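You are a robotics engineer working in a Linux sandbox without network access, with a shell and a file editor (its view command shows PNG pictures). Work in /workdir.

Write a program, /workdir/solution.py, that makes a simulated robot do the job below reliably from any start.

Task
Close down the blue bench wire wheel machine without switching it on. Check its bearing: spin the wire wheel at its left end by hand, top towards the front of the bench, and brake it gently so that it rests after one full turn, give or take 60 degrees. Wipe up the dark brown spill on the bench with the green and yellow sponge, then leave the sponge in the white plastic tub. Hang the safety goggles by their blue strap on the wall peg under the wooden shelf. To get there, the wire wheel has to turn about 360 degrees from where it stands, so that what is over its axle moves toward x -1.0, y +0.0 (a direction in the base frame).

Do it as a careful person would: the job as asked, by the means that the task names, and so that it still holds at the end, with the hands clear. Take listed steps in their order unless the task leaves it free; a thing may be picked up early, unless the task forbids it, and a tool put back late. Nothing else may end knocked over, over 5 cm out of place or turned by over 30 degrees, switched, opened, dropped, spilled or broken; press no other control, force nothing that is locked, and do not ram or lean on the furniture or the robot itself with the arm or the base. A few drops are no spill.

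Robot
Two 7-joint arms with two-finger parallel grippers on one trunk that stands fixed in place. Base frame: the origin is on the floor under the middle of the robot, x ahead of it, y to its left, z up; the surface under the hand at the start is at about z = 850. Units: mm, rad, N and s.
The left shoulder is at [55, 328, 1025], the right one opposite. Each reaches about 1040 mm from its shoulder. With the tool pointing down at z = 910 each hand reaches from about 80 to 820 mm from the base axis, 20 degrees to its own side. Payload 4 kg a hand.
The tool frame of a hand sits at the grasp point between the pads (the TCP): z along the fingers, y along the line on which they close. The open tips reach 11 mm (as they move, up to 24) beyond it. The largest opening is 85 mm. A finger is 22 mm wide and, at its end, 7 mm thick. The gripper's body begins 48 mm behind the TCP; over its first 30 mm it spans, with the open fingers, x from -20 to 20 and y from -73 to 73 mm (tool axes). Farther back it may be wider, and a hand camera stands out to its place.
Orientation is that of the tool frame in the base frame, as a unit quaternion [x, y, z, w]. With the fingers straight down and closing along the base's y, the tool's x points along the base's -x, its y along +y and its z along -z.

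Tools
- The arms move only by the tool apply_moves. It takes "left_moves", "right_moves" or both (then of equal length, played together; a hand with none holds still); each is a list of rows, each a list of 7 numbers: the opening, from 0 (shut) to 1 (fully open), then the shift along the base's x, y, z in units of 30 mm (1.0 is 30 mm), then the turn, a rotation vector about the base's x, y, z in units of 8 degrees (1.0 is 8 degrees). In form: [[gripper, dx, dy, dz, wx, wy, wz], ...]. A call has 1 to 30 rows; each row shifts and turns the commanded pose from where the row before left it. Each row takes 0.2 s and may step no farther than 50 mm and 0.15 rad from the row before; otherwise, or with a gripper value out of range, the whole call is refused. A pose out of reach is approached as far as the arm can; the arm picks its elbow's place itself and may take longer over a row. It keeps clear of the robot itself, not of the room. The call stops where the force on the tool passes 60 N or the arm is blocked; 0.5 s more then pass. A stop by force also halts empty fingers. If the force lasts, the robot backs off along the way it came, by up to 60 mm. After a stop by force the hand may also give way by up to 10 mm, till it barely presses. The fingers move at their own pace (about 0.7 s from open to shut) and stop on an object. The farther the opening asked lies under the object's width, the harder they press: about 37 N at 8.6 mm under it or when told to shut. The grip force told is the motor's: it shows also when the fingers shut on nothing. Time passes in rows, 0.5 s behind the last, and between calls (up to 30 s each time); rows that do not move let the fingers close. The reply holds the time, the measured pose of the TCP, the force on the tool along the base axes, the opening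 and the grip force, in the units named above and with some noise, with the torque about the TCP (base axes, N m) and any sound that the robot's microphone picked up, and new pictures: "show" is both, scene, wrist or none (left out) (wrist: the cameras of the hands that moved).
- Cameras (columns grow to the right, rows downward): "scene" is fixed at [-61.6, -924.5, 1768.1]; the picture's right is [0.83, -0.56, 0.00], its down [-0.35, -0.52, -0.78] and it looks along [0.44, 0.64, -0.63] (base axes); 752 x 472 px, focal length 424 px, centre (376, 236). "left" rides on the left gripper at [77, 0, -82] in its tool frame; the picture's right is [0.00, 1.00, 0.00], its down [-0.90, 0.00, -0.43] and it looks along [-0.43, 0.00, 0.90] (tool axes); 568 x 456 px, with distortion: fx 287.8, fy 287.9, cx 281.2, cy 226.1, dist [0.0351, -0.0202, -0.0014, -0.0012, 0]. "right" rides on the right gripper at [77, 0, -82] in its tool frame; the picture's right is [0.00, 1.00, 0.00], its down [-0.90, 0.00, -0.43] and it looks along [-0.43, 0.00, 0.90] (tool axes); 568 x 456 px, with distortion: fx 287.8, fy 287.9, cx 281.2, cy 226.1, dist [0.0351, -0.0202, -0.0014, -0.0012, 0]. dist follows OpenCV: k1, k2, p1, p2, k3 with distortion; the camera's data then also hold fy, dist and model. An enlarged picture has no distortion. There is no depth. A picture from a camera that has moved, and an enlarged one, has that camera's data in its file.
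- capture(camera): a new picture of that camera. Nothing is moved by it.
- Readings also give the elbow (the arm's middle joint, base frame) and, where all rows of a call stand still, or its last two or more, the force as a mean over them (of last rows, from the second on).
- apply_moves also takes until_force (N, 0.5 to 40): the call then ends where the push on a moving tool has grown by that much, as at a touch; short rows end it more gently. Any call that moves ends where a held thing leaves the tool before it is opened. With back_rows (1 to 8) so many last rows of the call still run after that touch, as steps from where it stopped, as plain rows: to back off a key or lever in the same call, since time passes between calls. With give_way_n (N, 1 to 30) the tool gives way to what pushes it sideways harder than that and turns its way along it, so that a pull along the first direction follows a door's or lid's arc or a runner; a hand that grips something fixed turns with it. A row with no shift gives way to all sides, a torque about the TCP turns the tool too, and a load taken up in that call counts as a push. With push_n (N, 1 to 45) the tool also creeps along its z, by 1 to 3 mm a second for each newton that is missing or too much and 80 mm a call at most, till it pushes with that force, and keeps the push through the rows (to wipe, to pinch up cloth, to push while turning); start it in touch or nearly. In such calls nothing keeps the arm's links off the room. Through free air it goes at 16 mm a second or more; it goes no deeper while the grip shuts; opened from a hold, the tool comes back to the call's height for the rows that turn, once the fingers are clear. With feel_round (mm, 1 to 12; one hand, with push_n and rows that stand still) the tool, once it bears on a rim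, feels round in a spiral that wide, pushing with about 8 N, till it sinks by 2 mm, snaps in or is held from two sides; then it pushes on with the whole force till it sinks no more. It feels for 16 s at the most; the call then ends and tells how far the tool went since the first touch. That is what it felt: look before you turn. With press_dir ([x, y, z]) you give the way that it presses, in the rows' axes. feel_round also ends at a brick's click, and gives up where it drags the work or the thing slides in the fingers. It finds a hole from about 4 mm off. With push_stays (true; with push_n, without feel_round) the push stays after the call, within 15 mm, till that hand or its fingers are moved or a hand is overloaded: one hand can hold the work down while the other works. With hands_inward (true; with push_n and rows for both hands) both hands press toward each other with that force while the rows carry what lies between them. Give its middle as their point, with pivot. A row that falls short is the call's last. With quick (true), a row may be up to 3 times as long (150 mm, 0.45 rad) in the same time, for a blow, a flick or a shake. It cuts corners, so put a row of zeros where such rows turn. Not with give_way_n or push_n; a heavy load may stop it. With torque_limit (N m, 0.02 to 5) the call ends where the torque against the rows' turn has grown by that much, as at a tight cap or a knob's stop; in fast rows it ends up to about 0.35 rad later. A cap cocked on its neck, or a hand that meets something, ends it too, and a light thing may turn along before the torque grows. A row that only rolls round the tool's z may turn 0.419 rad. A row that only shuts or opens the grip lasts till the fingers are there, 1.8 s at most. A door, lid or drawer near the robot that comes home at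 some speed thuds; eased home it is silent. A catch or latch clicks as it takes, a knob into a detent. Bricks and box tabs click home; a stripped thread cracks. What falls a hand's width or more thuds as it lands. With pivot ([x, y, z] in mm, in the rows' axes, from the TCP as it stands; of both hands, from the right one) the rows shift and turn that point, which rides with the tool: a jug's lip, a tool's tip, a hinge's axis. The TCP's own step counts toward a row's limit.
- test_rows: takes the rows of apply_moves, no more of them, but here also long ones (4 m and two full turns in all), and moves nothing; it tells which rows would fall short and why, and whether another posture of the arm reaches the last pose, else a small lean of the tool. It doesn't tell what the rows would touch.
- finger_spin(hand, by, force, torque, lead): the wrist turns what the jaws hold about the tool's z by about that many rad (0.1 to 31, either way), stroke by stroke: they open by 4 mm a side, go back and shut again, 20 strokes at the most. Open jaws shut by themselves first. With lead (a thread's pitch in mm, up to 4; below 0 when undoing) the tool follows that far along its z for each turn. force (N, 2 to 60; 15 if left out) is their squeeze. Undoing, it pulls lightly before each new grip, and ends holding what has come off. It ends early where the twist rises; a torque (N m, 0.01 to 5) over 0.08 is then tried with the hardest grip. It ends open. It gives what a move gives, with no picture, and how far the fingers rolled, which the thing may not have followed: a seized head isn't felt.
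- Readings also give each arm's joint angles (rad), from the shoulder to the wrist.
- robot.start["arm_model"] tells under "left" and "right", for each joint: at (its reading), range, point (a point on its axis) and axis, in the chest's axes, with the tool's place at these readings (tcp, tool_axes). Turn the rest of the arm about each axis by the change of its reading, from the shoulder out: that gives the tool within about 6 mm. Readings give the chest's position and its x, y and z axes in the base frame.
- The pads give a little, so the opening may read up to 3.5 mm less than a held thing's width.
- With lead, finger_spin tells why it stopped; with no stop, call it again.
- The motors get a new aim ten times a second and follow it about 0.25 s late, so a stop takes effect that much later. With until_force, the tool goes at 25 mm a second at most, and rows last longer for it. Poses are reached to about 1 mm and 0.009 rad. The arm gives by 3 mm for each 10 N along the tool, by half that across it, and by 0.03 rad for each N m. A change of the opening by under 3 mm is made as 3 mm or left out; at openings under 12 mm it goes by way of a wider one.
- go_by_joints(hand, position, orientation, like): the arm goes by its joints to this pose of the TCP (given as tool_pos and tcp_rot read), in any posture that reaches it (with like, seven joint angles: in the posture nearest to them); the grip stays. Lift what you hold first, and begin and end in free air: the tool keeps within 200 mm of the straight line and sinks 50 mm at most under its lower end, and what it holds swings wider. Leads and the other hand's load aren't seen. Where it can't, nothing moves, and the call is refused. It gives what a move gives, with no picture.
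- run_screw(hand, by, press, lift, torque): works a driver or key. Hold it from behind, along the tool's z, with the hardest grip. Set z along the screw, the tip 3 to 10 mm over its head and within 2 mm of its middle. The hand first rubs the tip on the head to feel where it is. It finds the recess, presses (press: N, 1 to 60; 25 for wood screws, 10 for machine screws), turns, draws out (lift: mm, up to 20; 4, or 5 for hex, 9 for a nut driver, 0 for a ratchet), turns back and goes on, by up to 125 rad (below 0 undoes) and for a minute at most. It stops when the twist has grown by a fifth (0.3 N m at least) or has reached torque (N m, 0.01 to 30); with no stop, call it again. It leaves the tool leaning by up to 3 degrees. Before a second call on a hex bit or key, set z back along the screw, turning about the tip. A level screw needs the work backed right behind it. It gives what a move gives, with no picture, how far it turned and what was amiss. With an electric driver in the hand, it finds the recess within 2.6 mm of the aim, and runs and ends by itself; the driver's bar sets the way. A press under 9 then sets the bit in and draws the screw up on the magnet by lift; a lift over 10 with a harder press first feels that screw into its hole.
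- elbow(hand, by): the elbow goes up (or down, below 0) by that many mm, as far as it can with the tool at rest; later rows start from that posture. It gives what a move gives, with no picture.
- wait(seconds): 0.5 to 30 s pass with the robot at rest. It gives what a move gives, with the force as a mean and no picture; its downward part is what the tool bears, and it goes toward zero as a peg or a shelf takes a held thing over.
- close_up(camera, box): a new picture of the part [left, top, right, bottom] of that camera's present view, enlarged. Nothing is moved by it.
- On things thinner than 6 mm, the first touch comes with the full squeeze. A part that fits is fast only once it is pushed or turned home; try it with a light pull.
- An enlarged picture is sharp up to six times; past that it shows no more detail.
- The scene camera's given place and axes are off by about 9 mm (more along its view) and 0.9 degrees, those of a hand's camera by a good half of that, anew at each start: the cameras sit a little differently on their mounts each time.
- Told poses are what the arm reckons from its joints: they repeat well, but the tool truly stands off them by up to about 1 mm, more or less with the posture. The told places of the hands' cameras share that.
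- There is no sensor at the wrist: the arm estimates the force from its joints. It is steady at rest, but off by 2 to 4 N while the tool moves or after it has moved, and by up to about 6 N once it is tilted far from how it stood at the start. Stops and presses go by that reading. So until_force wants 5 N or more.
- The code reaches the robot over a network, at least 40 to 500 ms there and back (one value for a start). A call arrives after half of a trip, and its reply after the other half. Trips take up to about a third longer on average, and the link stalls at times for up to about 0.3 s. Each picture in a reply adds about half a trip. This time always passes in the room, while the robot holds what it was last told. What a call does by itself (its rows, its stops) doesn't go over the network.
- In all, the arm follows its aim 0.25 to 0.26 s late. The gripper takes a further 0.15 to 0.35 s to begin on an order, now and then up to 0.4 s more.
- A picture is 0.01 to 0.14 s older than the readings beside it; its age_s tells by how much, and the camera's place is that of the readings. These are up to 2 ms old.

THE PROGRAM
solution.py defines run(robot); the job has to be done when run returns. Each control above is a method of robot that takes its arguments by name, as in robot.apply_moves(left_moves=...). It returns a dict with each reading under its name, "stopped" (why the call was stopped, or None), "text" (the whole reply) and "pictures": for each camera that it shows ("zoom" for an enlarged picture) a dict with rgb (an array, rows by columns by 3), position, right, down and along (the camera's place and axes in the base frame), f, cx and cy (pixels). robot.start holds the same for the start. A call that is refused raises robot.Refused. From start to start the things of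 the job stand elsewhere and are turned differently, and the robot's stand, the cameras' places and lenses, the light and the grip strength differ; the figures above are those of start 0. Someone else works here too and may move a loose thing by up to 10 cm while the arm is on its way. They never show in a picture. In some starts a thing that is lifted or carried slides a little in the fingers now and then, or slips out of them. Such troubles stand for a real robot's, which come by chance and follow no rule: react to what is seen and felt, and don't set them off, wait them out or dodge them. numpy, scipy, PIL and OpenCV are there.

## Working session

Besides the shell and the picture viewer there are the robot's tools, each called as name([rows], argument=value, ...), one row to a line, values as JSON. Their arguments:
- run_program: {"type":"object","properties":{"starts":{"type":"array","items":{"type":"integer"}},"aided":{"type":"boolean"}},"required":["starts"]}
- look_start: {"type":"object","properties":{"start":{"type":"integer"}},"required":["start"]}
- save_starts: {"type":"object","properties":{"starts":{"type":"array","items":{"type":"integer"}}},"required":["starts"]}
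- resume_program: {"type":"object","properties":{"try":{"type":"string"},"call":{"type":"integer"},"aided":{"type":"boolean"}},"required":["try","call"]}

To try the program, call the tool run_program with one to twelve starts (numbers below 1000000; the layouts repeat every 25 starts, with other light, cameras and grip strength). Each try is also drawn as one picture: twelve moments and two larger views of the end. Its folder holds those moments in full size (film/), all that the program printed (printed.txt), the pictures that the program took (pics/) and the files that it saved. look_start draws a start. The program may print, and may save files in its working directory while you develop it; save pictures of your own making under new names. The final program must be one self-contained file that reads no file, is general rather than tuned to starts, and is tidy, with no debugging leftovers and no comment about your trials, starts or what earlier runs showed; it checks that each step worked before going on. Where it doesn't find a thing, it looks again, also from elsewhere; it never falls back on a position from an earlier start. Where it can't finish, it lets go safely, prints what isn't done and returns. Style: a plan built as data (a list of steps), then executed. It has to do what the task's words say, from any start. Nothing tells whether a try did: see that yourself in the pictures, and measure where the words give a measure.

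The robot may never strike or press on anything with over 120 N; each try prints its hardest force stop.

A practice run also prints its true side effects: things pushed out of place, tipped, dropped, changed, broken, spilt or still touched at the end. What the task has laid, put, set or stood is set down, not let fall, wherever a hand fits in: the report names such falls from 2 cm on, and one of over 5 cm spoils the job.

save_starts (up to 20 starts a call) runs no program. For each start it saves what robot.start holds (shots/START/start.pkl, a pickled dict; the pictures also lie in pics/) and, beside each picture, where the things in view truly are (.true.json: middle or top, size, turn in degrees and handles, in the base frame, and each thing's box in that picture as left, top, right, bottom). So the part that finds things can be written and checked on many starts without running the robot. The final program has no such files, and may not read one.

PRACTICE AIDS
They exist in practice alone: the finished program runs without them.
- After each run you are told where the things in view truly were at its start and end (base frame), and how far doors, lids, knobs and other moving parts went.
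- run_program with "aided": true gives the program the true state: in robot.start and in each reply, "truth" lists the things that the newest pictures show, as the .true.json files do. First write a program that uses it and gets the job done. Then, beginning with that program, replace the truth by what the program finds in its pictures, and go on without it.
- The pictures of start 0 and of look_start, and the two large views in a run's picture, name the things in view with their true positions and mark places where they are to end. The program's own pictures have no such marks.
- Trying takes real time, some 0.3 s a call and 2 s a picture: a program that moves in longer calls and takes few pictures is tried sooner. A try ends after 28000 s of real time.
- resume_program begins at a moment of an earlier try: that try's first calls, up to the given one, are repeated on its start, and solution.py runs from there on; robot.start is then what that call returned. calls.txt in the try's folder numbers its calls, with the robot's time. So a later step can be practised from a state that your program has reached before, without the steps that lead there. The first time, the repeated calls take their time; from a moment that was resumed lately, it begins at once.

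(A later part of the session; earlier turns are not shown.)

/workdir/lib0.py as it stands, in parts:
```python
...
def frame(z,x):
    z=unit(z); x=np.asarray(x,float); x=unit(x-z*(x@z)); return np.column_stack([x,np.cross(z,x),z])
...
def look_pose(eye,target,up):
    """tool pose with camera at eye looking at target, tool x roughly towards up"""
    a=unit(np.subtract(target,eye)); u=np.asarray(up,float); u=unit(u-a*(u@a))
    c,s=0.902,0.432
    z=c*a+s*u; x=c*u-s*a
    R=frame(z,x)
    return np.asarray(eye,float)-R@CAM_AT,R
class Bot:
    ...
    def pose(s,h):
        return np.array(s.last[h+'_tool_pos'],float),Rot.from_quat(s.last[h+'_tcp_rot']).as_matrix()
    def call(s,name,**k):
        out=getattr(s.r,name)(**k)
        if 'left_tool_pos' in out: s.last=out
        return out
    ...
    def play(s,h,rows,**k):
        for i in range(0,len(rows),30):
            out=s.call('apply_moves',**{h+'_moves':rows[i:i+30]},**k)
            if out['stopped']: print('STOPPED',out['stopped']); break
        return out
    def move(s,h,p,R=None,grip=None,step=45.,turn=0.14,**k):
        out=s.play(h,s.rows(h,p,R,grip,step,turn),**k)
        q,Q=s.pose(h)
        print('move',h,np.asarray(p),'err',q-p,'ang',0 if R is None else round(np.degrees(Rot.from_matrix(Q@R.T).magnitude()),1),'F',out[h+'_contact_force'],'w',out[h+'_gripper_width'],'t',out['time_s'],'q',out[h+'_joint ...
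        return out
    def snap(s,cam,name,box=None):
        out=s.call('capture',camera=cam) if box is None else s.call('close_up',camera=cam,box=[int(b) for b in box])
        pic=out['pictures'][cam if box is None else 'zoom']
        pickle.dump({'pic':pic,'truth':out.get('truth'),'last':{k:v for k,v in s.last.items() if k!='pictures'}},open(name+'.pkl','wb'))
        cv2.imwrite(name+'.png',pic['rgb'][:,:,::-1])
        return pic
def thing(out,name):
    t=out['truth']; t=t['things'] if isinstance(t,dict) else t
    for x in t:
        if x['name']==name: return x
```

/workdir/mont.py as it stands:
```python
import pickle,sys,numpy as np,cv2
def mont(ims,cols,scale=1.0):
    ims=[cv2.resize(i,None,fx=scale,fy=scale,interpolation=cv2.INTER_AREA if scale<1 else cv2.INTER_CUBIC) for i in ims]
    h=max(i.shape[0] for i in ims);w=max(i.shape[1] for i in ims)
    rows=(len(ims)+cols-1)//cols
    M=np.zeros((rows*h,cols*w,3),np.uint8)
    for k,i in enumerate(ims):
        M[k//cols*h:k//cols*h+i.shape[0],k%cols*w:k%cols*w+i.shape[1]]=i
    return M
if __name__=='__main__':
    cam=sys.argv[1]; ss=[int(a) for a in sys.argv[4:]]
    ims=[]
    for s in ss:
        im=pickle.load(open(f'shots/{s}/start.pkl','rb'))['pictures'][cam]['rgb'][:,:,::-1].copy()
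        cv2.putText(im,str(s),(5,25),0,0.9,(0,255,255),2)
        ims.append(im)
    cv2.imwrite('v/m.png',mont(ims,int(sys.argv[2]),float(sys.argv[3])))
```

run_program(starts=[0], aided=true)

```text
start 0: the program ran to its end; ended at 18 s after 19 calls; force stops 0; side effects: sponge was laid on the spill, not wiped over it; picture: runs/004_start0/film.png
truly, at the start (base frame, mm): wire wheel middle [700.0, -348.0, 980.0], turned to 0.0 degrees (shut 0.0, open 360.0); sponge middle [279.0, -116.0, 866.0]; plastic tub middle [355.0, 245.0, 873.0], turned -82.0 degrees; safety goggles middle [334.0, -629.0, 887.0], turned 11.0 degrees; wall peg top [860.0, -300.0, 1304.0], turned -90.0 degrees; steel bar middle [490.0, -220.0, 856.0], turned -90.0 degrees; sanding block middle [530.0, 471.0, 865.0], turned -10.0 degrees; steel bar middle [540.0, -220.0, 856.0], turned -87.0 degrees; hammer middle [530.0, 251.0, 866.0], turned -86.0 degrees; wire wheel switch middle [617.0, -438.0, 885.0], turned to -0.0 degrees (shut 0.0, open 35.0); cross screwdriver middle [630.0, 311.0, 865.0], turned -82.0 degrees; flat screwdriver middle [690.0, 311.0, 865.0], turned -93.0 degrees; tape measure middle [530.0, -29.0, 883.0], turned -70.0 degrees; washer middle [672.0, -181.0, 865.0], turned 128.0 degrees; nut middle [665.0, -151.0, 868.0], turned -121.0 degrees; nut middle [700.0, -195.0, 868.0], turned 139.0 degrees
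truly, at the end (base frame, mm): wire wheel middle [700.0, -348.0, 980.0], turned to 0.0 degrees (shut 0.0, open 360.0); sponge middle [279.0, -116.0, 866.0]; plastic tub middle [355.0, 245.0, 873.0], turned -82.0 degrees; safety goggles middle [334.0, -629.0, 887.0], turned 11.0 degrees; wall peg top [860.0, -300.0, 1304.0], turned -90.0 degrees; hammer middle [530.0, 251.0, 866.0], turned -86.0 degrees; cross screwdriver middle [630.0, 311.0, 865.0], turned -82.0 degrees; sanding block middle [530.0, 471.0, 865.0], turned -10.0 degrees; wire wheel switch middle [617.0, -438.0, 885.0], turned to -0.0 degrees (shut 0.0, open 35.0); flat screwdriver middle [690.0, 311.0, 865.0], turned -93.0 degrees; pliers middle [642.0, 69.0, 858.0], turned -85.0 degrees; tape measure middle [530.0, -29.0, 883.0], turned -70.0 degrees; wire brush middle [760.0, 321.0, 870.0], turned -88.0 degrees; steel bar middle [490.0, -220.0, 856.0], turned -90.0 degrees
truly, parts that move: wire wheel turns from 0 (shut) to 360 (open) degrees: 0 at the start, 0 to 0 on the way, 0 at the end; wire wheel switch turns from 0 (shut) to 35 (open) degrees: -0 at the start, -0 to -0 on the way, -0 at the end
90.0}, {'name': 'wire wheel switch', 'centre': [617.0, -438.0, 885.0], 'handles': [[612.0, -438.0, 885.0]], 'moves': 'turns', 'axis': [0.0, 1.0, 0.0], 'pivot': [632.0, -438.0, 885.0], 'now': -0.0, 'shut_open': [0.0, 35.0]}, {'name': 'steel bar', 'centre': [540.0, -220.0, 856.0], 'size': [200.0, 25.0, 12.0], 'yaw': -87.0, 'tilt': 0, 'foot_top_z': [850.0, 862.0]}, {'name': 'steel bar', 'centre': [490.0, -220.0, 856.0], 'size': [200.0, 25.0, 12.0], 'yaw': -90.0, 'tilt': 0, 'foot_top_z': [850.0, 862.0]}, {'name': 'washer', 'centre': [672.0, -181.0, 865.0], 'size': [24.0, 24.0, 3.0], 'yaw': 128.0, 'tilt':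 0, 'foot_top_z': [864.0, 867.0]}, {'name': 'nut', 'centre': [700.0, -195.0, 868.0], 'size': [19.0, 16.0, 8.0], 'yaw': 139.0, 'tilt': 0, 'foot_top_z': [864.0, 872.0]}, {'name': 'nut', 'centre': [665.0, -151.0, 868.0], 'size': [19.0, 16.0, 8.0], 'yaw': -121.0, 'tilt': 0, 'foot_top_z': [864.0, 872.0]}, {'name': 'bolt', 'centre': [698.0, -157.0, 873.0], 'size': [58.0, 20.0, 17.0], 'yaw': 90.0, 'tilt': 0, 'foot_top_z': [864.0, 881.0]}, {'name': 'nut', 'centre': [728.0, -181.0, 868.0], 'size': [19.0, 16.0, 8.0], 'yaw': 7.0, 'tilt': 0, 'foot_top_z': [864.0, 872.0]}, {'name': 'steel parts dish', 'centre': [700.0, -159.0, 871.0], 'size': [150.0, 146.0, 42.0], 'yaw': -90.0, 'tilt': 0, 'foot_top_z': [850.0, 892.0]}, {'name': 'nut', 'centre': [722.0, -167.0, 873.0], 'size': [19.0, 16.0, 8.0], 'yaw': -129.0, 'tilt': 51, 'foot_top_z': [864.0, 882.0]}, {'name': 'wing nut', 'centre': [684.0, -127.0, 874.0], 'size': [38.0, 12.0, 19.0], 'yaw': -157.0, 'tilt': 0, 'foot_top_z': [864.0, 883.0]}]}
move right [ 629.4 -300.  1296.7] err [-0.1 -0.2 -0.3] ang 0.4 F [5.2, -3.2, 1.6] w 85.2 t 6.6 q [0.801, -0.126, 0.618, 1.883, 1.349, 0.202, 1.824]
move right [ 661.2 -442.  1295.9] err [-4.  16.6 -0.6] ang 4.5 F [3.1, -3.1, -0.9] w 85.2 t 10.6 q [2.138, -1.398, 0.511, 1.482, 1.527, 1.33, 3.065]
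move right [ 374 -500 1180] err [-0.2 -0.1  1.1] ang 0.5 F [-0.5, 0.2, 0.4] w 85.2 t 13.9 q [1.74, -0.73, 1.115, 1.333, 0.74, 2.049, 2.78]
move left [ 500  200 1180] err [-80.1  85.9 -32.7] ang 62.4 F [0.5, 1.0, -0.5] w 85.2 t 15.6 q [-2.452, -0.531, -1.656, 1.295, -0.67, 2.053, -3.063]
move left [ 661.8 -182.7  983.3] err [-241.1  467.4  162.5] ang 103.3 F [-0.2, 0.9, 0.4] w 85.2 t 16.4 q [-2.45, -0.532, -1.656, 1.3, -0.674, 2.047, -3.063]
move left [ 563.5 -211.5 1012.2] err [-142.5  493.2  131.7] ang 117.3 F [0.5, 0.7, 0.1] w 85.2 t 17.7 q [-2.447, -0.532, -1.655, 1.312, -0.684, 2.044, -3.068]
```

```bash
cd /workdir; ls runs/004_start0 runs/004_start0/*/; cat runs/004_start0/calls.txt | cut -c1-200; head -c 9000 runs/004_start0/printed.txt | grep -v "^\[{" | cut -c1-700; cat > mm.py <<'E'
import sys,cv2
from mont import mont
cv2.imwrite('v/m.png',mont([cv2.imread(f) for f in sys.argv[3:]],int(sys.argv[1]),float(sys.argv[2])))
E
cd runs/004_start0; python3 -c "
import cv2,glob
for f in glob.glob('*.png'): print(f,cv2.imread(f).shape)"; cd ../..;  d=runs/004_start0; python3 mm.py 3 1 $d/w_front.png $d/p_front.png $d/p_side.png $d/w_front_z.png $d/p_front_z.png $d/p_side_z.png
```

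```text
runs/004_start0:
calls.txt
film
film.png
p_front.pkl
p_front.png
p_front_z.pkl
p_front_z.png
p_side.pkl
p_side.png
p_side_z.pkl
p_side_z.png
pics
printed.txt
solution.py
w_front.pkl
w_front.png
w_front_z.pkl
w_front_z.png
w_obl.pkl
w_obl.png
w_obl_z.pkl
w_obl_z.png
w_side.pkl
w_side.png
w_side_z.pkl
w_side_z.png

runs/004_start0/film/:
00_0s.png
01_0s.png
02_7s.png
03_7s.png
04_7s.png
05_7s.png
06_14s.png
07_14s.png
08_14s.png
09_14s.png
10_18s.png
11_18s.png

runs/004_start0/pics/:
000_left.json
000_left.png
000_right.json
000_right.png
000_scene.json
000_scene.png
003_right.json
003_right.png
004_right.json
004_right.png
005_zoom.json
005_zoom.png
008_right.json
008_right.png
009_zoom.json
009_zoom.png
011_right.json
011_right.png
012_zoom.json
012_zoom.png
017_left.json
017_left.png
018_zoom.json
018_zoom.png
020_left.json
020_left.png
021_zoom.json
021_zoom.png
1 1.9 s apply_moves
2 3.8 s apply_moves
3 4.0 s capture
4 4.2 s capture
5 4.5 s close_up
6 6.6 s apply_moves
7 6.8 s capture
8 7.0 s close_up
9 10.6 s apply_moves
10 10.8 s capture
11 11.0 s close_up
12 13.9 s apply_moves
13 15.6 s apply_moves
14 16.4 s apply_moves
15 16.6 s capture
16 16.8 s close_up
17 17.7 s apply_moves
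18 17.9 s capture
19 18.1 s close_up
move right [ 374 -335 1180] err [-0.4 -0.2 -0.6] ang 0.4 F [3.5, -2.0, 0.3] w 85.2 t 1.9 q [1.002, -0.639, 0.323, 2.054, 0.712, 1.14, 2.339]
move right [ 552.3 -348.  1073.3] err [0.1 0.4 0.8] ang 0.3 F [1.2, -0.9, 0.1] w 85.2 t 3.8 q [1.539, -0.25, 1.405, 2.075, 0.709, 0.421, 2.552]
{'stopped': None, 'text': 'taken', 'taken': '', 'truth': [{'name': 'wire wheel', 'centre': [700.0, -348.0, 980.0], 'moves': 'turns', 'axis': [0.0, -1.0, 0.0], 'pivot': [700.0, -350.0, 980.0], 'now': 0.0, 'shut_open': [0.0, 360.0]}, {'name': 'sponge', 'centre': [279.0, -116.0, 866.0], 'corners': [[332.0, -125.0, 853.0], [308.0, -70.0, 853.0], [226.0, -107.0, 867.0], [250.0, -162.0, 853.0]], 'top_z': 882.0}, {'name': 'plastic tub', 'centre': [355.0, 245.0, 873.0], 'size': [165.0, 108.0, 46.0], 'yaw': -82.0, 'tilt': 0, 'foot_top_z': [850.0, 896.0]}, {'name': 'safety goggles', 'centre': [334.0, -629.0, 887.0], 'size': [164.0, 159.0, 76.0], 'yaw': 11.0, 'tilt': 1, 'foot_top_z': [849.0, 926.0]}, {
move right [ 629.4 -300.  1296.7] err [-0.1 -0.2 -0.3] ang 0.4 F [5.2, -3.2, 1.6] w 85.2 t 6.6 q [0.801, -0.126, 0.618, 1.883, 1.349, 0.202, 1.824]
move right [ 661.2 -442.  1295.9] err [-4.  16.6 -0.6] ang 4.5 F [3.1, -3.1, -0.9] w 85.2 t 10.6 q [2.138, -1.398, 0.511, 1.482, 1.527, 1.33, 3.065]
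move right [ 374 -500 1180] err [-0.2 -0.1  1.1] ang 0.5 F [-0.5, 0.2, 0.4] w 85.2 t 13.9 q [1.74, -0.73, 1.115, 1.333, 0.74, 2.049, 2.78]
move left [ 500  200 1180] err [-80.1  85.9 -32.7] ang 62.4 F [0.5, 1.0, -0.5] w 85.2 t 15.6 q [-2.452, -0.531, -1.656, 1.295, -0.67, 2.053, -3.063]
move left [ 661.8 -182.7  983.3] err [-241.1  467.4  162.5] ang 103.3 F [-0.2, 0.9, 0.4] w 85.2 t 16.4 q [-2.45, -0.532, -1.656, 1.3, -0.674, 2.047, -3.063]
move left [ 563.5 -211.5 1012.2] err [-142.5  493.2  131.7] ang 117.3 F [0.5, 0.7, 0.1] w 85.2 t 17.7 q [-2.447, -0.532, -1.655, 1.312, -0.684, 2.044, -3.068]
w_front_z.png (453, 568, 3)
w_front.png (456, 568, 3)
w_obl.png (456, 568, 3)
w_obl_z.png (453, 568, 3)
p_front.png (456, 568, 3)
p_side.png (456, 568, 3)
p_front_z.png (453, 568, 3)
w_side.png (456, 568, 3)
p_side_z.png (453, 568, 3)
w_side_z.png (453, 568, 3)
film.png (1000, 1280, 3)
```

View /workdir/v/m.png

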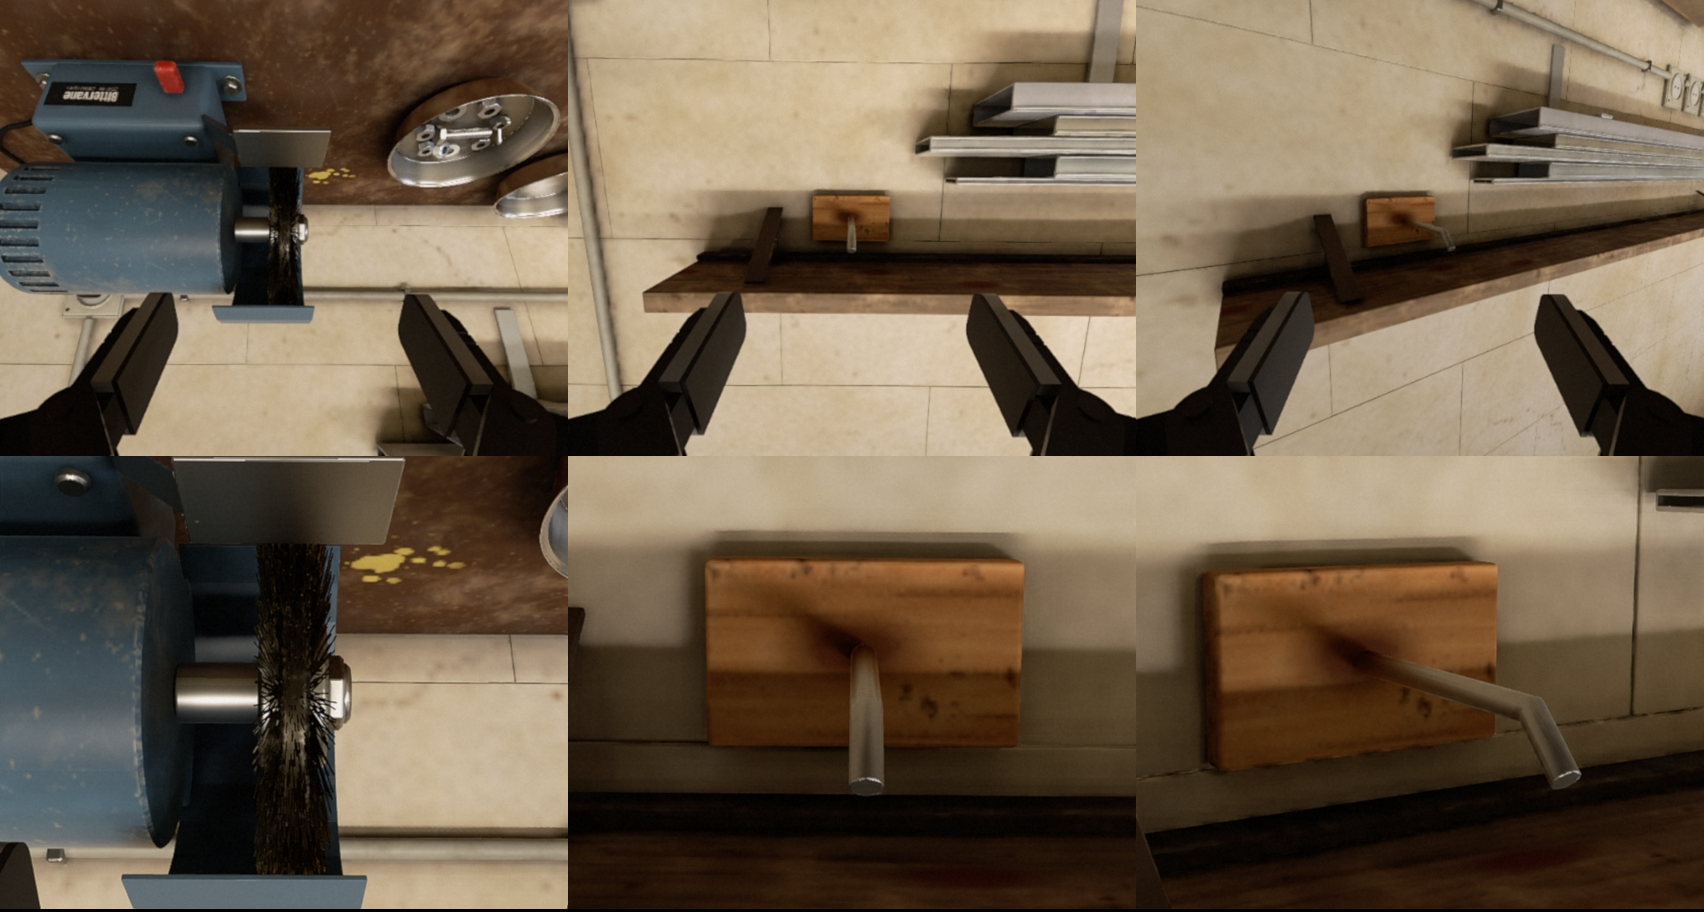

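```bash
cd /workdir; cat > kin.py <<'E'
class Arm:
    def __init__(s,start,h):
        m=start['arm_model'][h]
        A=np.array(start['chest axes'],float).T; o=np.array(start['chest position'],float)
        s.at=np.array(m['at']); s.lo,s.hi=np.array(m['range']).T
        s.pt=np.array(m['point'])@A.T+o; s.ax=np.array(m['axis'])@A.T
        s.ax/=np.linalg.norm(s.ax,axis=1)[:,None]
        s.tcp=A@np.array(m['tcp'])+o; s.R=Rot.from_matrix(A@np.array(m['tool_axes']).T).as_matrix()
    def fk(s,q):
        turns=Rot.from_rotvec(s.ax*(q-s.at)[:,None]).as_matrix()
        R=np.eye(3); t=np.zeros(3); P=[];X=[]
        for T,p,a in zip(turns,s.pt,s.ax):
            P.append(R@p+t); X.append(R@a)
            t=t+R@(p-T@p); R=R@T
        return R@s.tcp+t,R@s.R,np.array(P),np.array(X)
    def ik(s,p,R,q0,pref=None,iters=60,margin=0.08):
        q=np.array(q0,float)
        for i in range(iters):
            fp,fR,P,X=s.fk(q)
            e=np.r_[(p-fp)/300,Rot.from_matrix(R@fR.T).as_rotvec()]
            J=np.vstack([np.cross(X,fp-P).T/300,X.T])
            Ji=J.T@np.linalg.inv(J@J.T+1e-3*np.eye(6))
            dq=Ji@e
            if pref is not None and i<iters-12:
                dq+=(np.eye(7)-Ji@J)@(pref-q)*0.4
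            dq*=min(1,0.4/max(1e-9,np.abs(dq).max()))
            q=np.clip(q+dq,s.lo+margin,s.hi-margin)
            if np.abs(dq).max()<1e-4: break
        fp,fR,P,X=s.fk(q)
        return q,np.linalg.norm(p-fp)+300*Rot.from_matrix(R@fR.T).magnitude()
NAT=np.array([0,0.3,0,1.5,0,1.2,0.])
E
cat > t1.py <<'E'
exec(open('lib0.py').read()); exec(open('kin.py').read())
np.set_printoptions(precision=2)
st=pickle.load(open('shots/0/start.pkl','rb'))
for h in ['left','right']:
    a=Arm(st,h)
    for q in [np.zeros(7),np.array([0,0,0,1.57,0,1.57,0]),np.array([0.5,0.3,0,1.57,0,1.27,0])]:
        p,R,P,X=a.fk(q); print(h,q,p,'\n',R,'\n',P)
a=Arm(st,'right')
print(a.fk(np.array([0.801, -0.126, 0.618, 1.883, 1.349, 0.202, 1.824]))[:2])
E
python3 t1.py
```

```text
left [0. 0. 0. 0. 0. 0. 0.] [  60.03  328.9  2069.46] 
 [[-1.  0. -0.]
 [-0. -1.  0.]
 [-0.  0.  1.]] 
 [[  60.    330.2   896.5 ]
 [  60.01  335.55 1024.9 ]
 [  60.03  341.92 1235.32]
 [  60.04  335.51 1445.64]
 [  60.06  329.17 1654.  ]
 [  60.05  328.92 1759.96]
 [  60.03  328.82 1927.36]]
left [0.   0.   0.   1.57 0.   1.57 0.  ] [ 374.87  328.89 1136.38] 
 [[ 1. -0.  0.]
 [-0. -1. -0.]
 [ 0.  0. -1.]] 
 [[  60.    330.2   896.5 ]
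 [  60.01  335.55 1024.9 ]
 [  60.03  341.92 1235.32]
 [  60.04  335.51 1445.64]
 [ 268.41  329.18 1445.78]
 [ 374.36  328.93 1445.88]
 [ 374.65  328.82 1278.48]]
left [0.5  0.3  0.   1.57 0.   1.27 0.  ] [ 432.56  125.19 1024.68] 
 [[ 0.88 -0.48  0.  ]
 [-0.48 -0.88 -0.  ]
 [ 0.    0.   -1.  ]] 
 [[  60.    330.2   896.5 ]
 [  62.57  334.88 1024.9 ]
 [ 120.22  310.66 1225.92]
 [ 171.7   275.23 1426.84]
 [ 343.39  174.22 1365.4 ]
 [ 432.12  125.46 1334.18]
 [ 432.32  125.22 1166.78]]
right [0. 0. 0. 0. 0. 0. 0.] [  59.86 -328.59 2069.48] 
 [[-1.  0.  0.]
 [-0. -1. -0.]
 [ 0. -0.  1.]] 
 [[  60.   -329.8   896.5 ]
 [  59.97 -335.18 1024.9 ]
 [  60.03 -341.59 1235.32]
 [  59.98 -335.27 1445.66]
 [  60.03 -328.94 1654.13]
 [  59.94 -328.76 1759.98]
 [  59.88 -328.6  1927.48]]
right [0.   0.   0.   1.57 0.   1.57 0.  ] [ 374.87 -328.51 1136.45] 
 [[ 1.  0.  0.]
 [ 0. -1.  0.]
 [ 0. -0. -1.]] 
 [[  60.   -329.8   896.5 ]
 [  59.97 -335.18 1024.9 ]
 [  60.03 -341.59 1235.32]
 [  59.98 -335.27 1445.66]
 [ 268.44 -328.92 1445.78]
 [ 374.3  -328.73 1445.95]
 [ 374.62 -328.54 1278.45]]
right [0.5  0.3  0.   1.57 0.   1.27 0.  ] [ 432.58 -124.79 1024.76] 
 [[ 0.88  0.48  0.  ]
 [ 0.48 -0.88  0.  ]
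 [ 0.   -0.   -1.  ]] 
 [[  60.   -329.8   896.5 ]
 [  62.55 -334.53 1024.9 ]
 [ 120.25 -310.32 1225.9 ]
 [ 171.73 -275.   1426.87]
 [ 343.49 -173.93 1365.37]
 [ 432.18 -125.25 1334.26]
 [ 432.38 -124.93 1166.76]]
(array([ 629.22, -300.9 , 1297.13]), array([[-0.26, -0.  ,  0.97],
       [-0.  ,  1.  ,  0.  ],
       [-0.97, -0.  , -0.26]]))
```

```bash
cd /workdir; cat >> kin.py <<'E'
NATDOWN=frame([0,0,-1],[1,0,0])
def goj(b,h,p,R,pref=NAT):
    a=Arm(b.r.start,h) if not hasattr(b,'arms') else b.arms[h]
    p=np.asarray(p,float)
    q0=pref.copy(); sh=a.pt[0]
    q0[0]=np.arctan2(p[1]-sh[1],p[0]-sh[0])*a.ax[0][2]
    q,e=a.ik(p,R,q0,q0)
    print('ik',h,np.round(q,2).tolist(),round(e,1))
    try:
        out=b.call('go_by_joints',hand=h,position=p.tolist(),orientation=Rot.from_matrix(R).as_quat().tolist(),like=q.tolist())
    except b.r.Refused as ex:
        print('REFUSED',ex); return None
    pp,Q=b.pose(h)
    print('goj',h,p,'err',pp-p,'t',out['time_s'],'q',out[h+'_joint angles'],out['stopped'])
    return out
E
cat > e2.py <<'E'
def run(robot):
    b=Bot(robot)
    W=np.array(thing(robot.start,'wire wheel')['centre'])
    P=W+[160,48,324]
    out=goj(b,'right',[400,-335,1250],NATDOWN); print(out and out['text'])
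    goj(b,'left',[400,335,1250],NATDOWN)
    b.snap('right','r_top'); b.snap('left','l_top')
    h='left'
    p,R=look_pose(W+[-60,260,100],W,[0,0,1])
    goj(b,h,p,R); b.snap(h,'w_side'); b.snap(h,'w_side_z',[180,130,380,320])
    p,R=look_pose(W+[-200,200,120],W,[0,0,1])
    goj(b,h,p,R); b.snap(h,'w_obl'); b.snap(h,'w_obl_z',[180,130,380,320])
    p,R=look_pose(P+[-280,150,-40],P,[0,0,1])
    goj(b,h,p,R); b.snap(h,'p_obl'); b.snap(h,'p_obl_z',[220,170,340,280])
    goj(b,'left',[400,335,1250],NATDOWN)
    h='right'
    G=np.array(thing(robot.start,'safety goggles')['centre'])
    p,R=look_pose(G+[0,0,280],G,[1,0,0])
    goj(b,h,p,R); b.snap(h,'g_top')
    p,R=look_pose(G+[60,200,170],G,[0,0,1])
    goj(b,h,p,R); b.snap(h,'g_obl')
    p,R=look_pose(W+[-240,0,160],W,[0,0,1])
    goj(b,h,p,R); b.snap(h,'w_front');b.snap(h,'w_front_z',[180,130,380,320])
E
cat lib0.py kin.py e2.py > solution.py
```

```text
(no output)
```

run_program(starts=[0], aided=true)

```text
start 0: the program ran to its end; ended at 62 s after 21 calls; force stops 0; side effects: sponge was laid on the spill, not wiped over it; picture: runs/005_start0/film.png
truly, at the start (base frame, mm): wire wheel middle [700.0, -348.0, 980.0], turned to 0.0 degrees (shut 0.0, open 360.0); sponge middle [279.0, -116.0, 866.0]; plastic tub middle [355.0, 245.0, 873.0], turned -82.0 degrees; safety goggles middle [334.0, -629.0, 887.0], turned 11.0 degrees; wall peg top [860.0, -300.0, 1304.0], turned -90.0 degrees; steel bar middle [490.0, -220.0, 856.0], turned -90.0 degrees; sanding block middle [530.0, 471.0, 865.0], turned -10.0 degrees; steel bar middle [540.0, -220.0, 856.0], turned -87.0 degrees; hammer middle [530.0, 251.0, 866.0], turned -86.0 degrees; wire wheel switch middle [617.0, -438.0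, 885.0], turned to -0.0 degrees (shut 0.0, open 35.0); cross screwdriver middle [630.0, 311.0, 865.0], turned -82.0 degrees; flat screwdriver middle [690.0, 311.0, 865.0], turned -93.0 degrees; tape measure middle [530.0, -29.0, 883.0], turned -70.0 degrees; washer middle [672.0, -181.0, 865.0], turned 128.0 degrees; nut middle [665.0, -151.0, 868.0], turned -121.0 degrees; nut middle [700.0, -195.0, 868.0], turned 139.0 degrees
truly, at the end (base frame, mm): wire wheel middle [700.0, -348.0, 980.0], turned to 0.0 degrees (shut 0.0, open 360.0); sponge middle [279.0, -116.0, 866.0]; plastic tub middle [355.0, 245.0, 873.0], turned -82.0 degrees; safety goggles middle [378.0, -661.0, 887.0], turned 14.0 degrees; wall peg top [860.0, -300.0, 1304.0], turned -90.0 degrees; wire wheel switch middle [617.0, -438.0, 885.0], turned to -0.0 degrees (shut 0.0, open 35.0); steel bar middle [490.0, -220.0, 856.0], turned -90.0 degrees; steel bar middle [540.0, -220.0, 856.0], turned -87.0 degrees; sanding block middle [530.0, 471.0, 865.0], turned -10.0 degrees; hammer middle [530.0, 251.0, 866.0], turned -86.0 degrees
truly, parts that move: wire wheel turns from 0 (shut) to 360 (open) degrees: 0 at the start, 0 to 0 on the way, 0 at the end; wire wheel switch turns from 0 (shut) to 35 (open) degrees: -0 at the start, -0 to -0 on the way, -0 at the end
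ik right [-0.02, 0.11, 0.0, 1.08, -0.0, 1.95, 0.02] 0.3
goj right [ 400. -335. 1250.] err [ 0.3 -0.6  0.1] t 9.4 q [0.0, 0.115, 0.021, 1.075, 0.0, 1.951, 0.023] None
time_s: 9.4
left_tool_pos: [373.9, 335.4, 1129.3]
left_tcp_rot: [0.0, 1.0, 0.0, 0.001]
left_contact_force: [0.8, 1.4, -0.9]
left_torque: [0.02, -0.07, -0.09]
left_gripper_width: 85.2
left_grip_force: 0.0
left_joint angles: [-1.878, -0.304, -1.407, 1.567, -0.3, 1.621, -2.679]
left_elbow: [90.2, 201.0, 1424.1]
right_tool_pos: [400.3, -335.6, 1250.1]
right_tcp_rot: [1.0, 0.001, 0.0, 0.001]
right_contact_force: [0.9, -1.4, -0.8]
right_torque: [0.18, 0.32, 0.01]
right_gripper_width: 85.2
right_grip_force: 0.1
right_joint angles: [0.0, 0.115, 0.021, 1.075, 0.0, 1.951, 0.023]
right_elbow: [108.0, -335.1, 1442.9]
chest position: [0.0, 0.2, 1024.9]
chest axes: [[1.0, 0.0, 0.0], [0.0, 1.0, 0.0], [0.0, 0.0, 1.0]]
ik left [-0.01, 0.11, 0.0, 1.08, -0.0, 1.95, 0.02] 0.3
goj left [ 400.  335. 1250.] err [-0.1  0.3  0.1] t 18.1 q [-0.07, 0.117, -0.059, 1.073, 0.003, 1.953, 0.009] None
ik left [-0.16, 1.81, -1.77, 1.36, 0.56, 0.2, 1.26] 0.9
goj left [ 659.9 -174.2 1010.5] err [-0.1  0.1 -0.2] t 27.8 q [0.065, 1.169, -0.585, 1.37, 1.34, -0.925, -0.422] None
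ik left [0.88, 0.84, 0.05, 1.93, -0.07, -1.24, -0.01] 0.9
goj left [ 560.4 -208.4 1026.8] err [ 0.2 -0.3 -0.2] t 33.1 q [0.869, 0.838, 0.037, 1.936, -0.063, -1.246, -0.007] None
ik left [0.96, 0.91, 0.27, 1.41, -0.38, -1.28, 0.09] 0.6
goj left [ 677.5 -202.2 1243.6] err [-0.2 -0.4  0.4] t 35.8 q [0.949, 0.904, 0.255, 1.41, -0.372, -1.283, 0.094] None
ik left [-0.01, 0.11, 0.0, 1.08, -0.0, 1.95, 0.02] 0.3
goj left [ 400.  335. 1250.] err [0.  0.4 0.5] t 46.4 q [0.009, 0.113, 0.038, 1.075, -0.007, 1.953, 0.024] None
ik right [-1.14, 0.05, 0.1, 1.87, -0.47, 1.12, 1.42] 0.6
goj right [ 300.  -629.  1059.8] err [-0.3  0.1  0. ] t 51.3 q [-1.038, 0.051, 0.209, 1.866, -0.485, 1.129, 1.438] None
ik right [1.08, 1.32, 1.39, 1.97, 0.06, 0.98, -1.74] 0.0
goj right [ 376.3 -488.1  962.9] err [ 0.3 -0.1  0.2] t 61.5 q [1.079, 1.326, 1.396, 1.969, 0.042, 0.984, -1.717] None
ik right [-0.21, 0.32, -0.11, 2.45, 0.1, -1.38, 0.03] 256.9
REFUSED it found no way there; nothing moved
```

```bash
cd /workdir; d=runs/005_start0; python3 mm.py 3 1 $d/w_side.png $d/w_obl.png $d/p_obl.png $d/w_side_z.png $d/w_obl_z.png $d/r_top.png $d/g_top.png $d/g_obl.png $d/l_top.png
```

```text
(no output)
```

View /workdir/v/m.png

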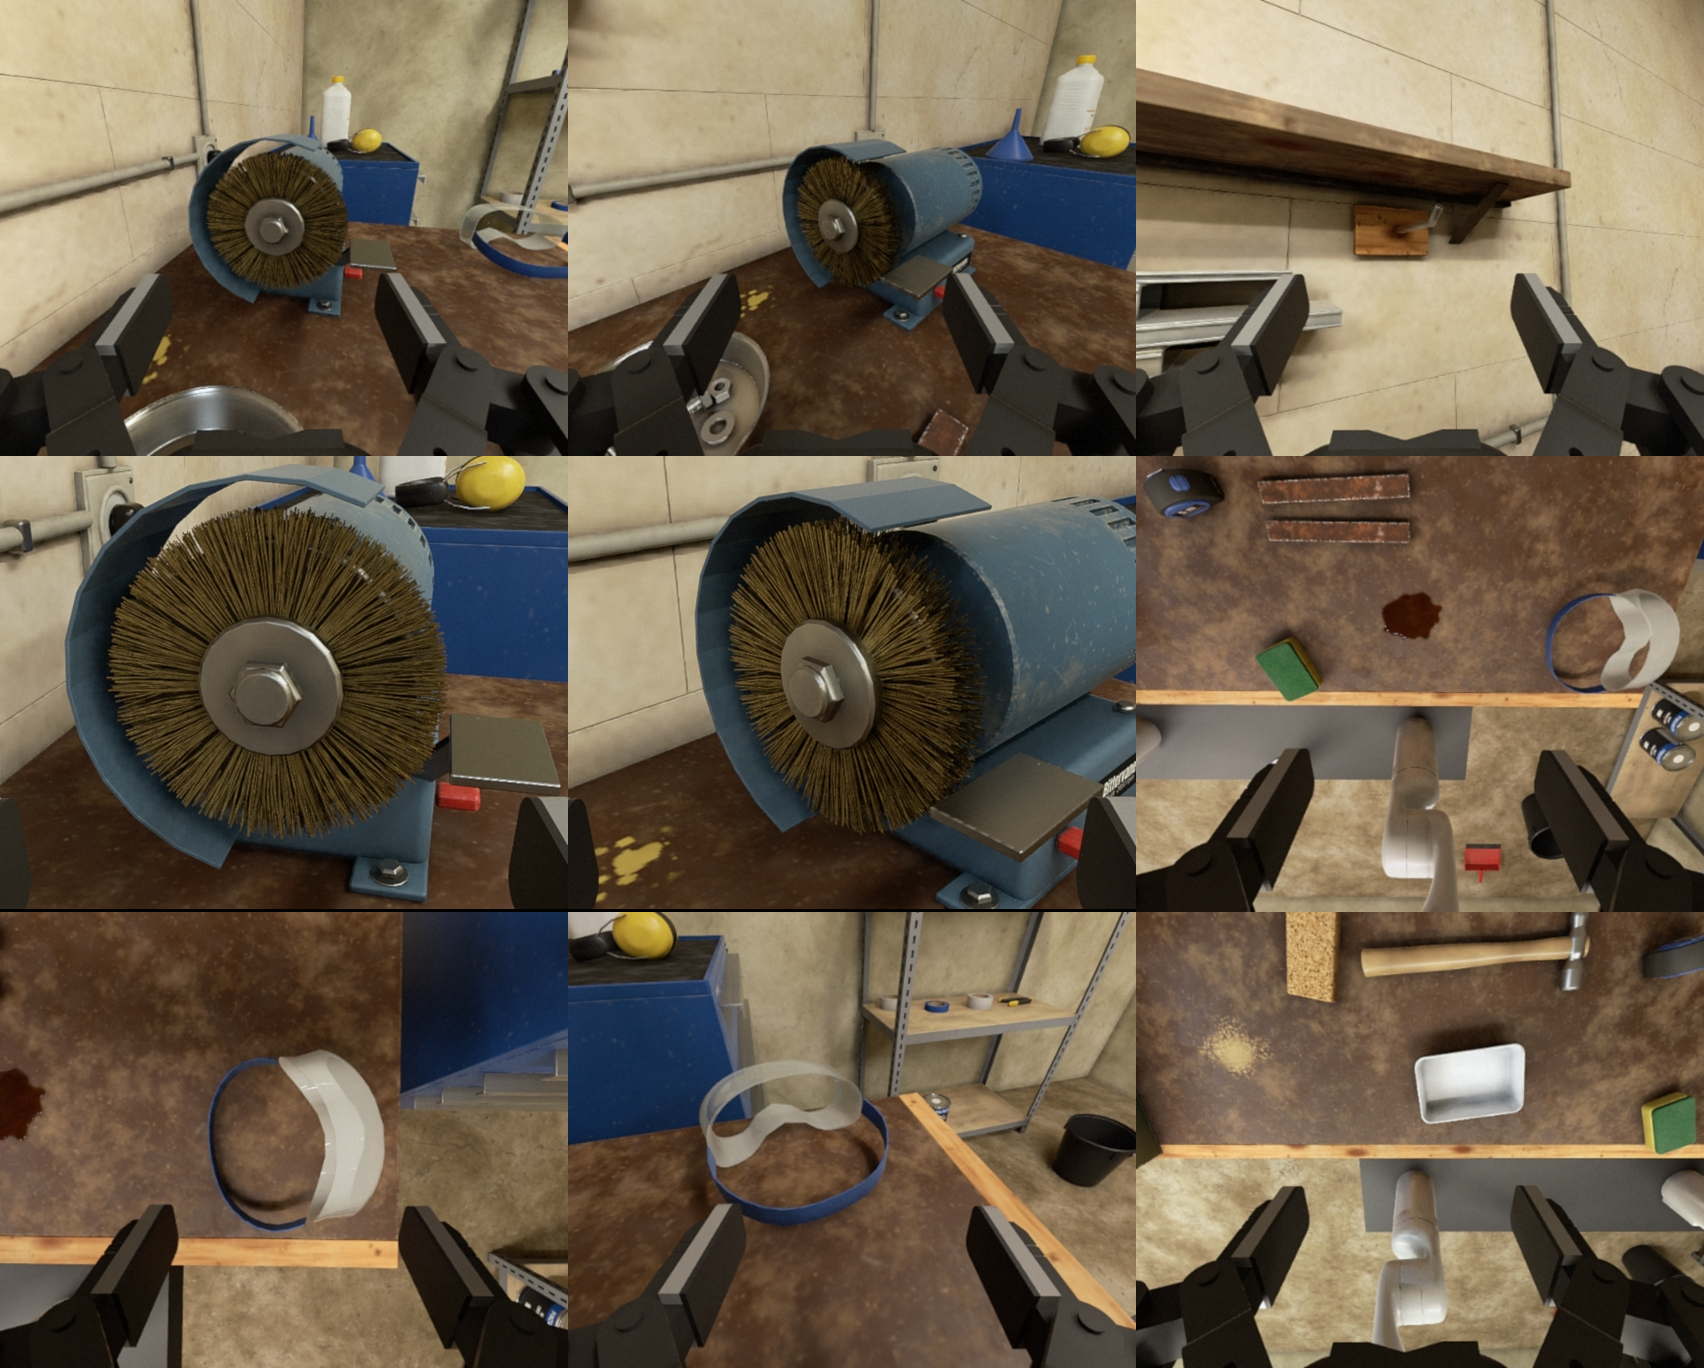

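```bash
cd /workdir; cat > e3.py <<'E'
def ang(out):
    t=thing(out,'wire wheel'); return t and t['now']
def run(robot):
    b=Bot(robot)
    W=np.array(thing(robot.start,'wire wheel')['centre'])
    goj(b,'right',[400,-335,1250],NATDOWN)
    goj(b,'left',[400,335,1250],NATDOWN)
    p,R=look_pose(W+[-60,260,100],W,[0,0,1])
    goj(b,'left',p,R,np.array([0.8,0.9,0,1.6,0,-1.,0])); b.snap('left','w_side')
    h='right'
    a=np.radians(45)
    R=frame([np.cos(a),0,-np.sin(a)],[0,0,1])
    n=lambda f:np.array([-np.cos(np.radians(f)),0,np.sin(np.radians(f))])
    goj(b,h,W+n(45)*170,R); b.snap(h,'r0')
    b.move(h,W+n(45)*115,R,grip=0); b.play(h,[[0,0,0,0,0,0,0]]*4)
    b.snap(h,'r1'); b.snap('left','l1')
    out=b.move(h,W+n(45)*85,R,step=2,until_force=5); print(out['text'],ang(out))
    b.snap('left','l2')
    p,_=b.pose(h); r=(p-W)@n(45); print('r',r)
    out=robot.wait(seconds=0.5); print(out['right_contact_force'],ang(out))
    # corner path
    c0=p+R[:,2]*(r-75)+R[:,0]*11
    rows=[];prev=p
    pts=[W+n(f)*rr-R[:,2]*(r-75)-R[:,0]*11*min(1,(45-f)/10) for f,rr in [(43,75),(35,74.5),(22,74.5),(12,90),(12,110)]]
    for q in pts:
        rows.append([0,*((q-prev)/30).tolist(),0,0,0]); prev=q
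    out=b.play(h,rows); print(out['time_s'],ang(out),out['right_contact_force'])
    for i in range(25):
        out=robot.capture(camera='left') if i<12 else robot.wait(seconds=1)
        print(out.get('time_s'),ang(out),out['pictures'] and out['pictures']['left']['age_s'])
    b.snap('left','l3')
E
cat lib0.py kin.py e3.py > solution.py
```

```text
(no output)
```

run_program(starts=[0], aided=true)

```text
start 0: the program ran to its end; ended at 69 s after 40 calls; force stops 0; side effects: sponge was laid on the spill, not wiped over it; picture: runs/006_start0/film.png
truly, at the start (base frame, mm): wire wheel middle [700.0, -348.0, 980.0], turned to 0.0 degrees (shut 0.0, open 360.0); sponge middle [279.0, -116.0, 866.0]; plastic tub middle [355.0, 245.0, 873.0], turned -82.0 degrees; safety goggles middle [334.0, -629.0, 887.0], turned 11.0 degrees; wall peg top [860.0, -300.0, 1304.0], turned -90.0 degrees; steel bar middle [490.0, -220.0, 856.0], turned -90.0 degrees; sanding block middle [530.0, 471.0, 865.0], turned -10.0 degrees; steel bar middle [540.0, -220.0, 856.0], turned -87.0 degrees; hammer middle [530.0, 251.0, 866.0], turned -86.0 degrees; wire wheel switch middle [617.0, -438.0, 885.0], turned to -0.0 degrees (shut 0.0, open 35.0); cross screwdriver middle [630.0, 311.0, 865.0], turned -82.0 degrees; flat screwdriver middle [690.0, 311.0, 865.0], turned -93.0 degrees; tape measure middle [530.0, -29.0, 883.0], turned -70.0 degrees; washer middle [672.0, -181.0, 865.0], turned 128.0 degrees; nut middle [665.0, -151.0, 868.0], turned -121.0 degrees; nut middle [700.0, -195.0, 868.0], turned 139.0 degrees
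truly, at the end (base frame, mm): wire wheel middle [700.0, -348.0, 980.0], turned to 25.1 degrees (shut 0.0, open 360.0); sponge middle [279.0, -116.0, 866.0]; plastic tub middle [355.0, 245.0, 873.0], turned -82.0 degrees; safety goggles middle [334.0, -629.0, 887.0], turned 11.0 degrees; wall peg top [860.0, -300.0, 1304.0], turned -90.0 degrees; nut middle [665.0, -151.0, 868.0], turned -121.0 degrees; bolt middle [698.0, -157.0, 873.0], turned 90.0 degrees; washer middle [672.0, -181.0, 865.0], turned 128.0 degrees; wing nut middle [684.0, -127.0, 874.0], turned -157.0 degrees; nut middle [700.0, -195.0, 868.0], turned 139.0 degrees; nut middle [722.0, -167.0, 873.0], turned -129.0 degrees; steel parts dish middle [700.0, -159.0, 871.0], turned -90.0 degrees; nut middle [728.0, -181.0, 868.0], turned 7.0 degrees; wire wheel switch middle [617.0, -438.0, 885.0], turned to -0.0 degrees (shut 0.0, open 35.0); nut middle [716.0, -127.0, 868.0], turned -84.0 degrees; washer middle [735.0, -151.0, 865.0], turned -75.0 degrees
truly, parts that move: wire wheel turns from 0 (shut) to 360 (open) degrees: 0 at the start, -0.3 to 25.1 on the way, 25.1 at the end; wire wheel switch turns from 0 (shut) to 35 (open) degrees: -0 at the start, -0 to -0 on the way, -0 at the end
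 0.02] 0.3
goj right [ 400. -335. 1250.] err [ 0.3 -0.2  0. ] t 9.4 q [0.044, 0.115, 0.073, 1.073, -0.005, 1.955, 0.026] None
ik left [-0.01, 0.11, 0.0, 1.08, -0.0, 1.95, 0.02] 0.3
goj left [ 400.  335. 1250.] err [-0.3  0.2 -0.1] t 18.0 q [-0.061, 0.117, -0.056, 1.073, 0.012, 1.953, 0.01] None
ik left [0.46, 1.07, 0.18, 1.39, 0.94, -1.38, -0.64] 0.4
goj left [ 659.9 -174.2 1010.5] err [0.2 0.4 0.1] t 28.4 q [0.438, 1.073, 0.136, 1.386, 0.97, -1.36, -0.632] None
ik right [-0.07, 0.03, -0.01, 1.95, -0.12, 0.38, 0.16] 0.5
goj right [ 579.8 -348.  1100.2] err [0.5 0.2 0.5] t 34.0 q [0.002, 0.031, 0.063, 1.951, -0.108, 0.377, 0.141] None
move right [ 618.7 -348.  1061.3] err [-0.9  0.3 -1. ] ang 0.3 F [4.5, -1.8, -1.1] w 0.0 t 35.8 q [-0.089, 0.168, -0.035, 1.941, -0.152, 0.253, 0.194]
STOPPED stopped in row 14 (right hand): the force on the tool changed by as much as was asked; the commanded pose now lies on the row's line, as far along as the tool got
move right [ 639.9 -348.  1040.1] err [-5.5  0.2  6.6] ang 0.3 F [1.9, -2.9, 0.4] w 0.0 t 41.1 q [-0.087, 0.22, -0.038, 1.922, -0.155, 0.216, 0.195]
time_s: 41.1
left_tool_pos: [660.0, -173.9, 1010.9]
left_tcp_rot: [0.527, -0.42, 0.577, 0.46]
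left_contact_force: [-0.2, 0.2, -0.7]
left_torque: [0.16, -0.69, 0.0]
left_gripper_width: 85.2
left_grip_force: 0.1
left_joint angles: [0.438, 1.073, 0.136, 1.386, 0.97, -1.358, -0.63]
left_elbow: [397.1, 177.8, 1224.9]
right_tool_pos: [634.4, -347.8, 1046.7]
right_tcp_rot: [0.924, 0.002, 0.383, -0.001]
right_contact_force: [1.9, -2.9, 0.4]
right_torque: [0.15, -0.03, 0.35]
right_gripper_width: 0.0
right_grip_force: 26.7
right_joint angles: [-0.087, 0.22, -0.038, 1.922, -0.155, 0.216, 0.195]
right_elbow: [150.9, -343.1, 1434.9]
right joints allow a turn about the tool's z of: [4.189, -4.189]
chest position: [0.0, 0.2, 1024.9]
chest axes: [[1.0, 0.0, 0.0], [0.0, 1.0, 0.0], [0.0, 0.0, 1.0]]
stopped in row 14 (right hand): the force on the tool changed by as much as was asked; the commanded pose now lies on the row's line, as far along as the tool got -0.3
r 93.55022715098029
[1.3, -2.0, 1.4] 0.6
44.1 25.1 [3.2, -0.5, 0.7]
None 25.1 0.088
None 25.1 0.116
None 25.1 0.093
None 25.1 0.11
None 25.1 0.097
None 25.1 0.118
None 25.1 0.092
None 25.1 0.102
None 25.1 0.099
None 25.1 0.11
None 25.1 0.097
None 25.1 0.098
48.4 25.1 {}
50.1 25.1 {}
51.8 25.1 {}
53.4 25.1 {}
55.1 25.1 {}
56.7 25.1 {}
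58.4 25.1 {}
60.0 25.1 {}
61.7 25.1 {}
63.3 25.1 {}
65.0 25.1 {}
66.6 25.1 {}
68.3 25.1 {}
```

```bash
cd /workdir; cat > e4.py <<'E'
def ang(out):
    t=thing(out,'wire wheel'); return t and t['now']
def run(robot):
    b=Bot(robot); b.grip['right']=0
    W=np.array([700.,-348,980])
    h='right'
    a=np.radians(48)
    R=frame([np.cos(a),0,-np.sin(a)],[0,0,1])
    n=-R[:,2]; t=-R[:,0]
    for pre,steps in [(1.5,[20,20,20,10]),(1.5,[35,35]),(1.5,[70]),(3,[70]),(3,[35,35]),(3,[10,25,35]),(0.5,[35,35])]:
        b.move(h,W+n*115+t*b.__dict__.get('off',0),R)
        b.move(h,W+n*102-t*8,R)
        out=b.move(h,W+n*85-t*8,R,step=2,until_force=5)
        p,_=b.pose(h); r=(p-W)@n
        out=b.play(h,[[0,*(-n*pre/30).tolist(),0,0,0]]+[[0]*7]*2)
        p2,_=b.pose(h)
        print('r',r,(p2-W)@n,'F',np.array(out['right_contact_force'])@n,'a0',ang(robot.capture(camera='left')))
        t0=out['time_s']
        out=b.play(h,[[0,*(t*s/30).tolist(),0,0,0] for s in steps],quick=True)
        print('FLICK',pre,steps,t0,out['time_s'],ang(out),(b.pose(h)[0]-p2)@R)
        L=[]
        for i in range(30):
            out=robot.capture(camera='left'); L.append(ang(out))
            if i>2 and L[-1]==L[-2]: break
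        print(L)
        b.move(h,b.pose(h)[0]+n*25,R)
E
cat lib0.py kin.py e4.py > solution.py; cat runs/006_start0/calls.txt | head -20
```

```text
1 9.4 s go_by_joints
2 18.0 s go_by_joints
3 28.4 s go_by_joints
4 28.5 s capture
5 34.0 s go_by_joints
6 34.1 s capture
7 35.8 s apply_moves
8 37.2 s apply_moves
9 37.4 s capture
10 37.6 s capture
11 41.1 s apply_moves
12 41.2 s capture
13 42.5 s wait
14 44.1 s apply_moves
15 44.2 s capture
16 44.5 s capture
17 44.7 s capture
18 45.0 s capture
19 45.2 s capture
20 45.4 s capture
```

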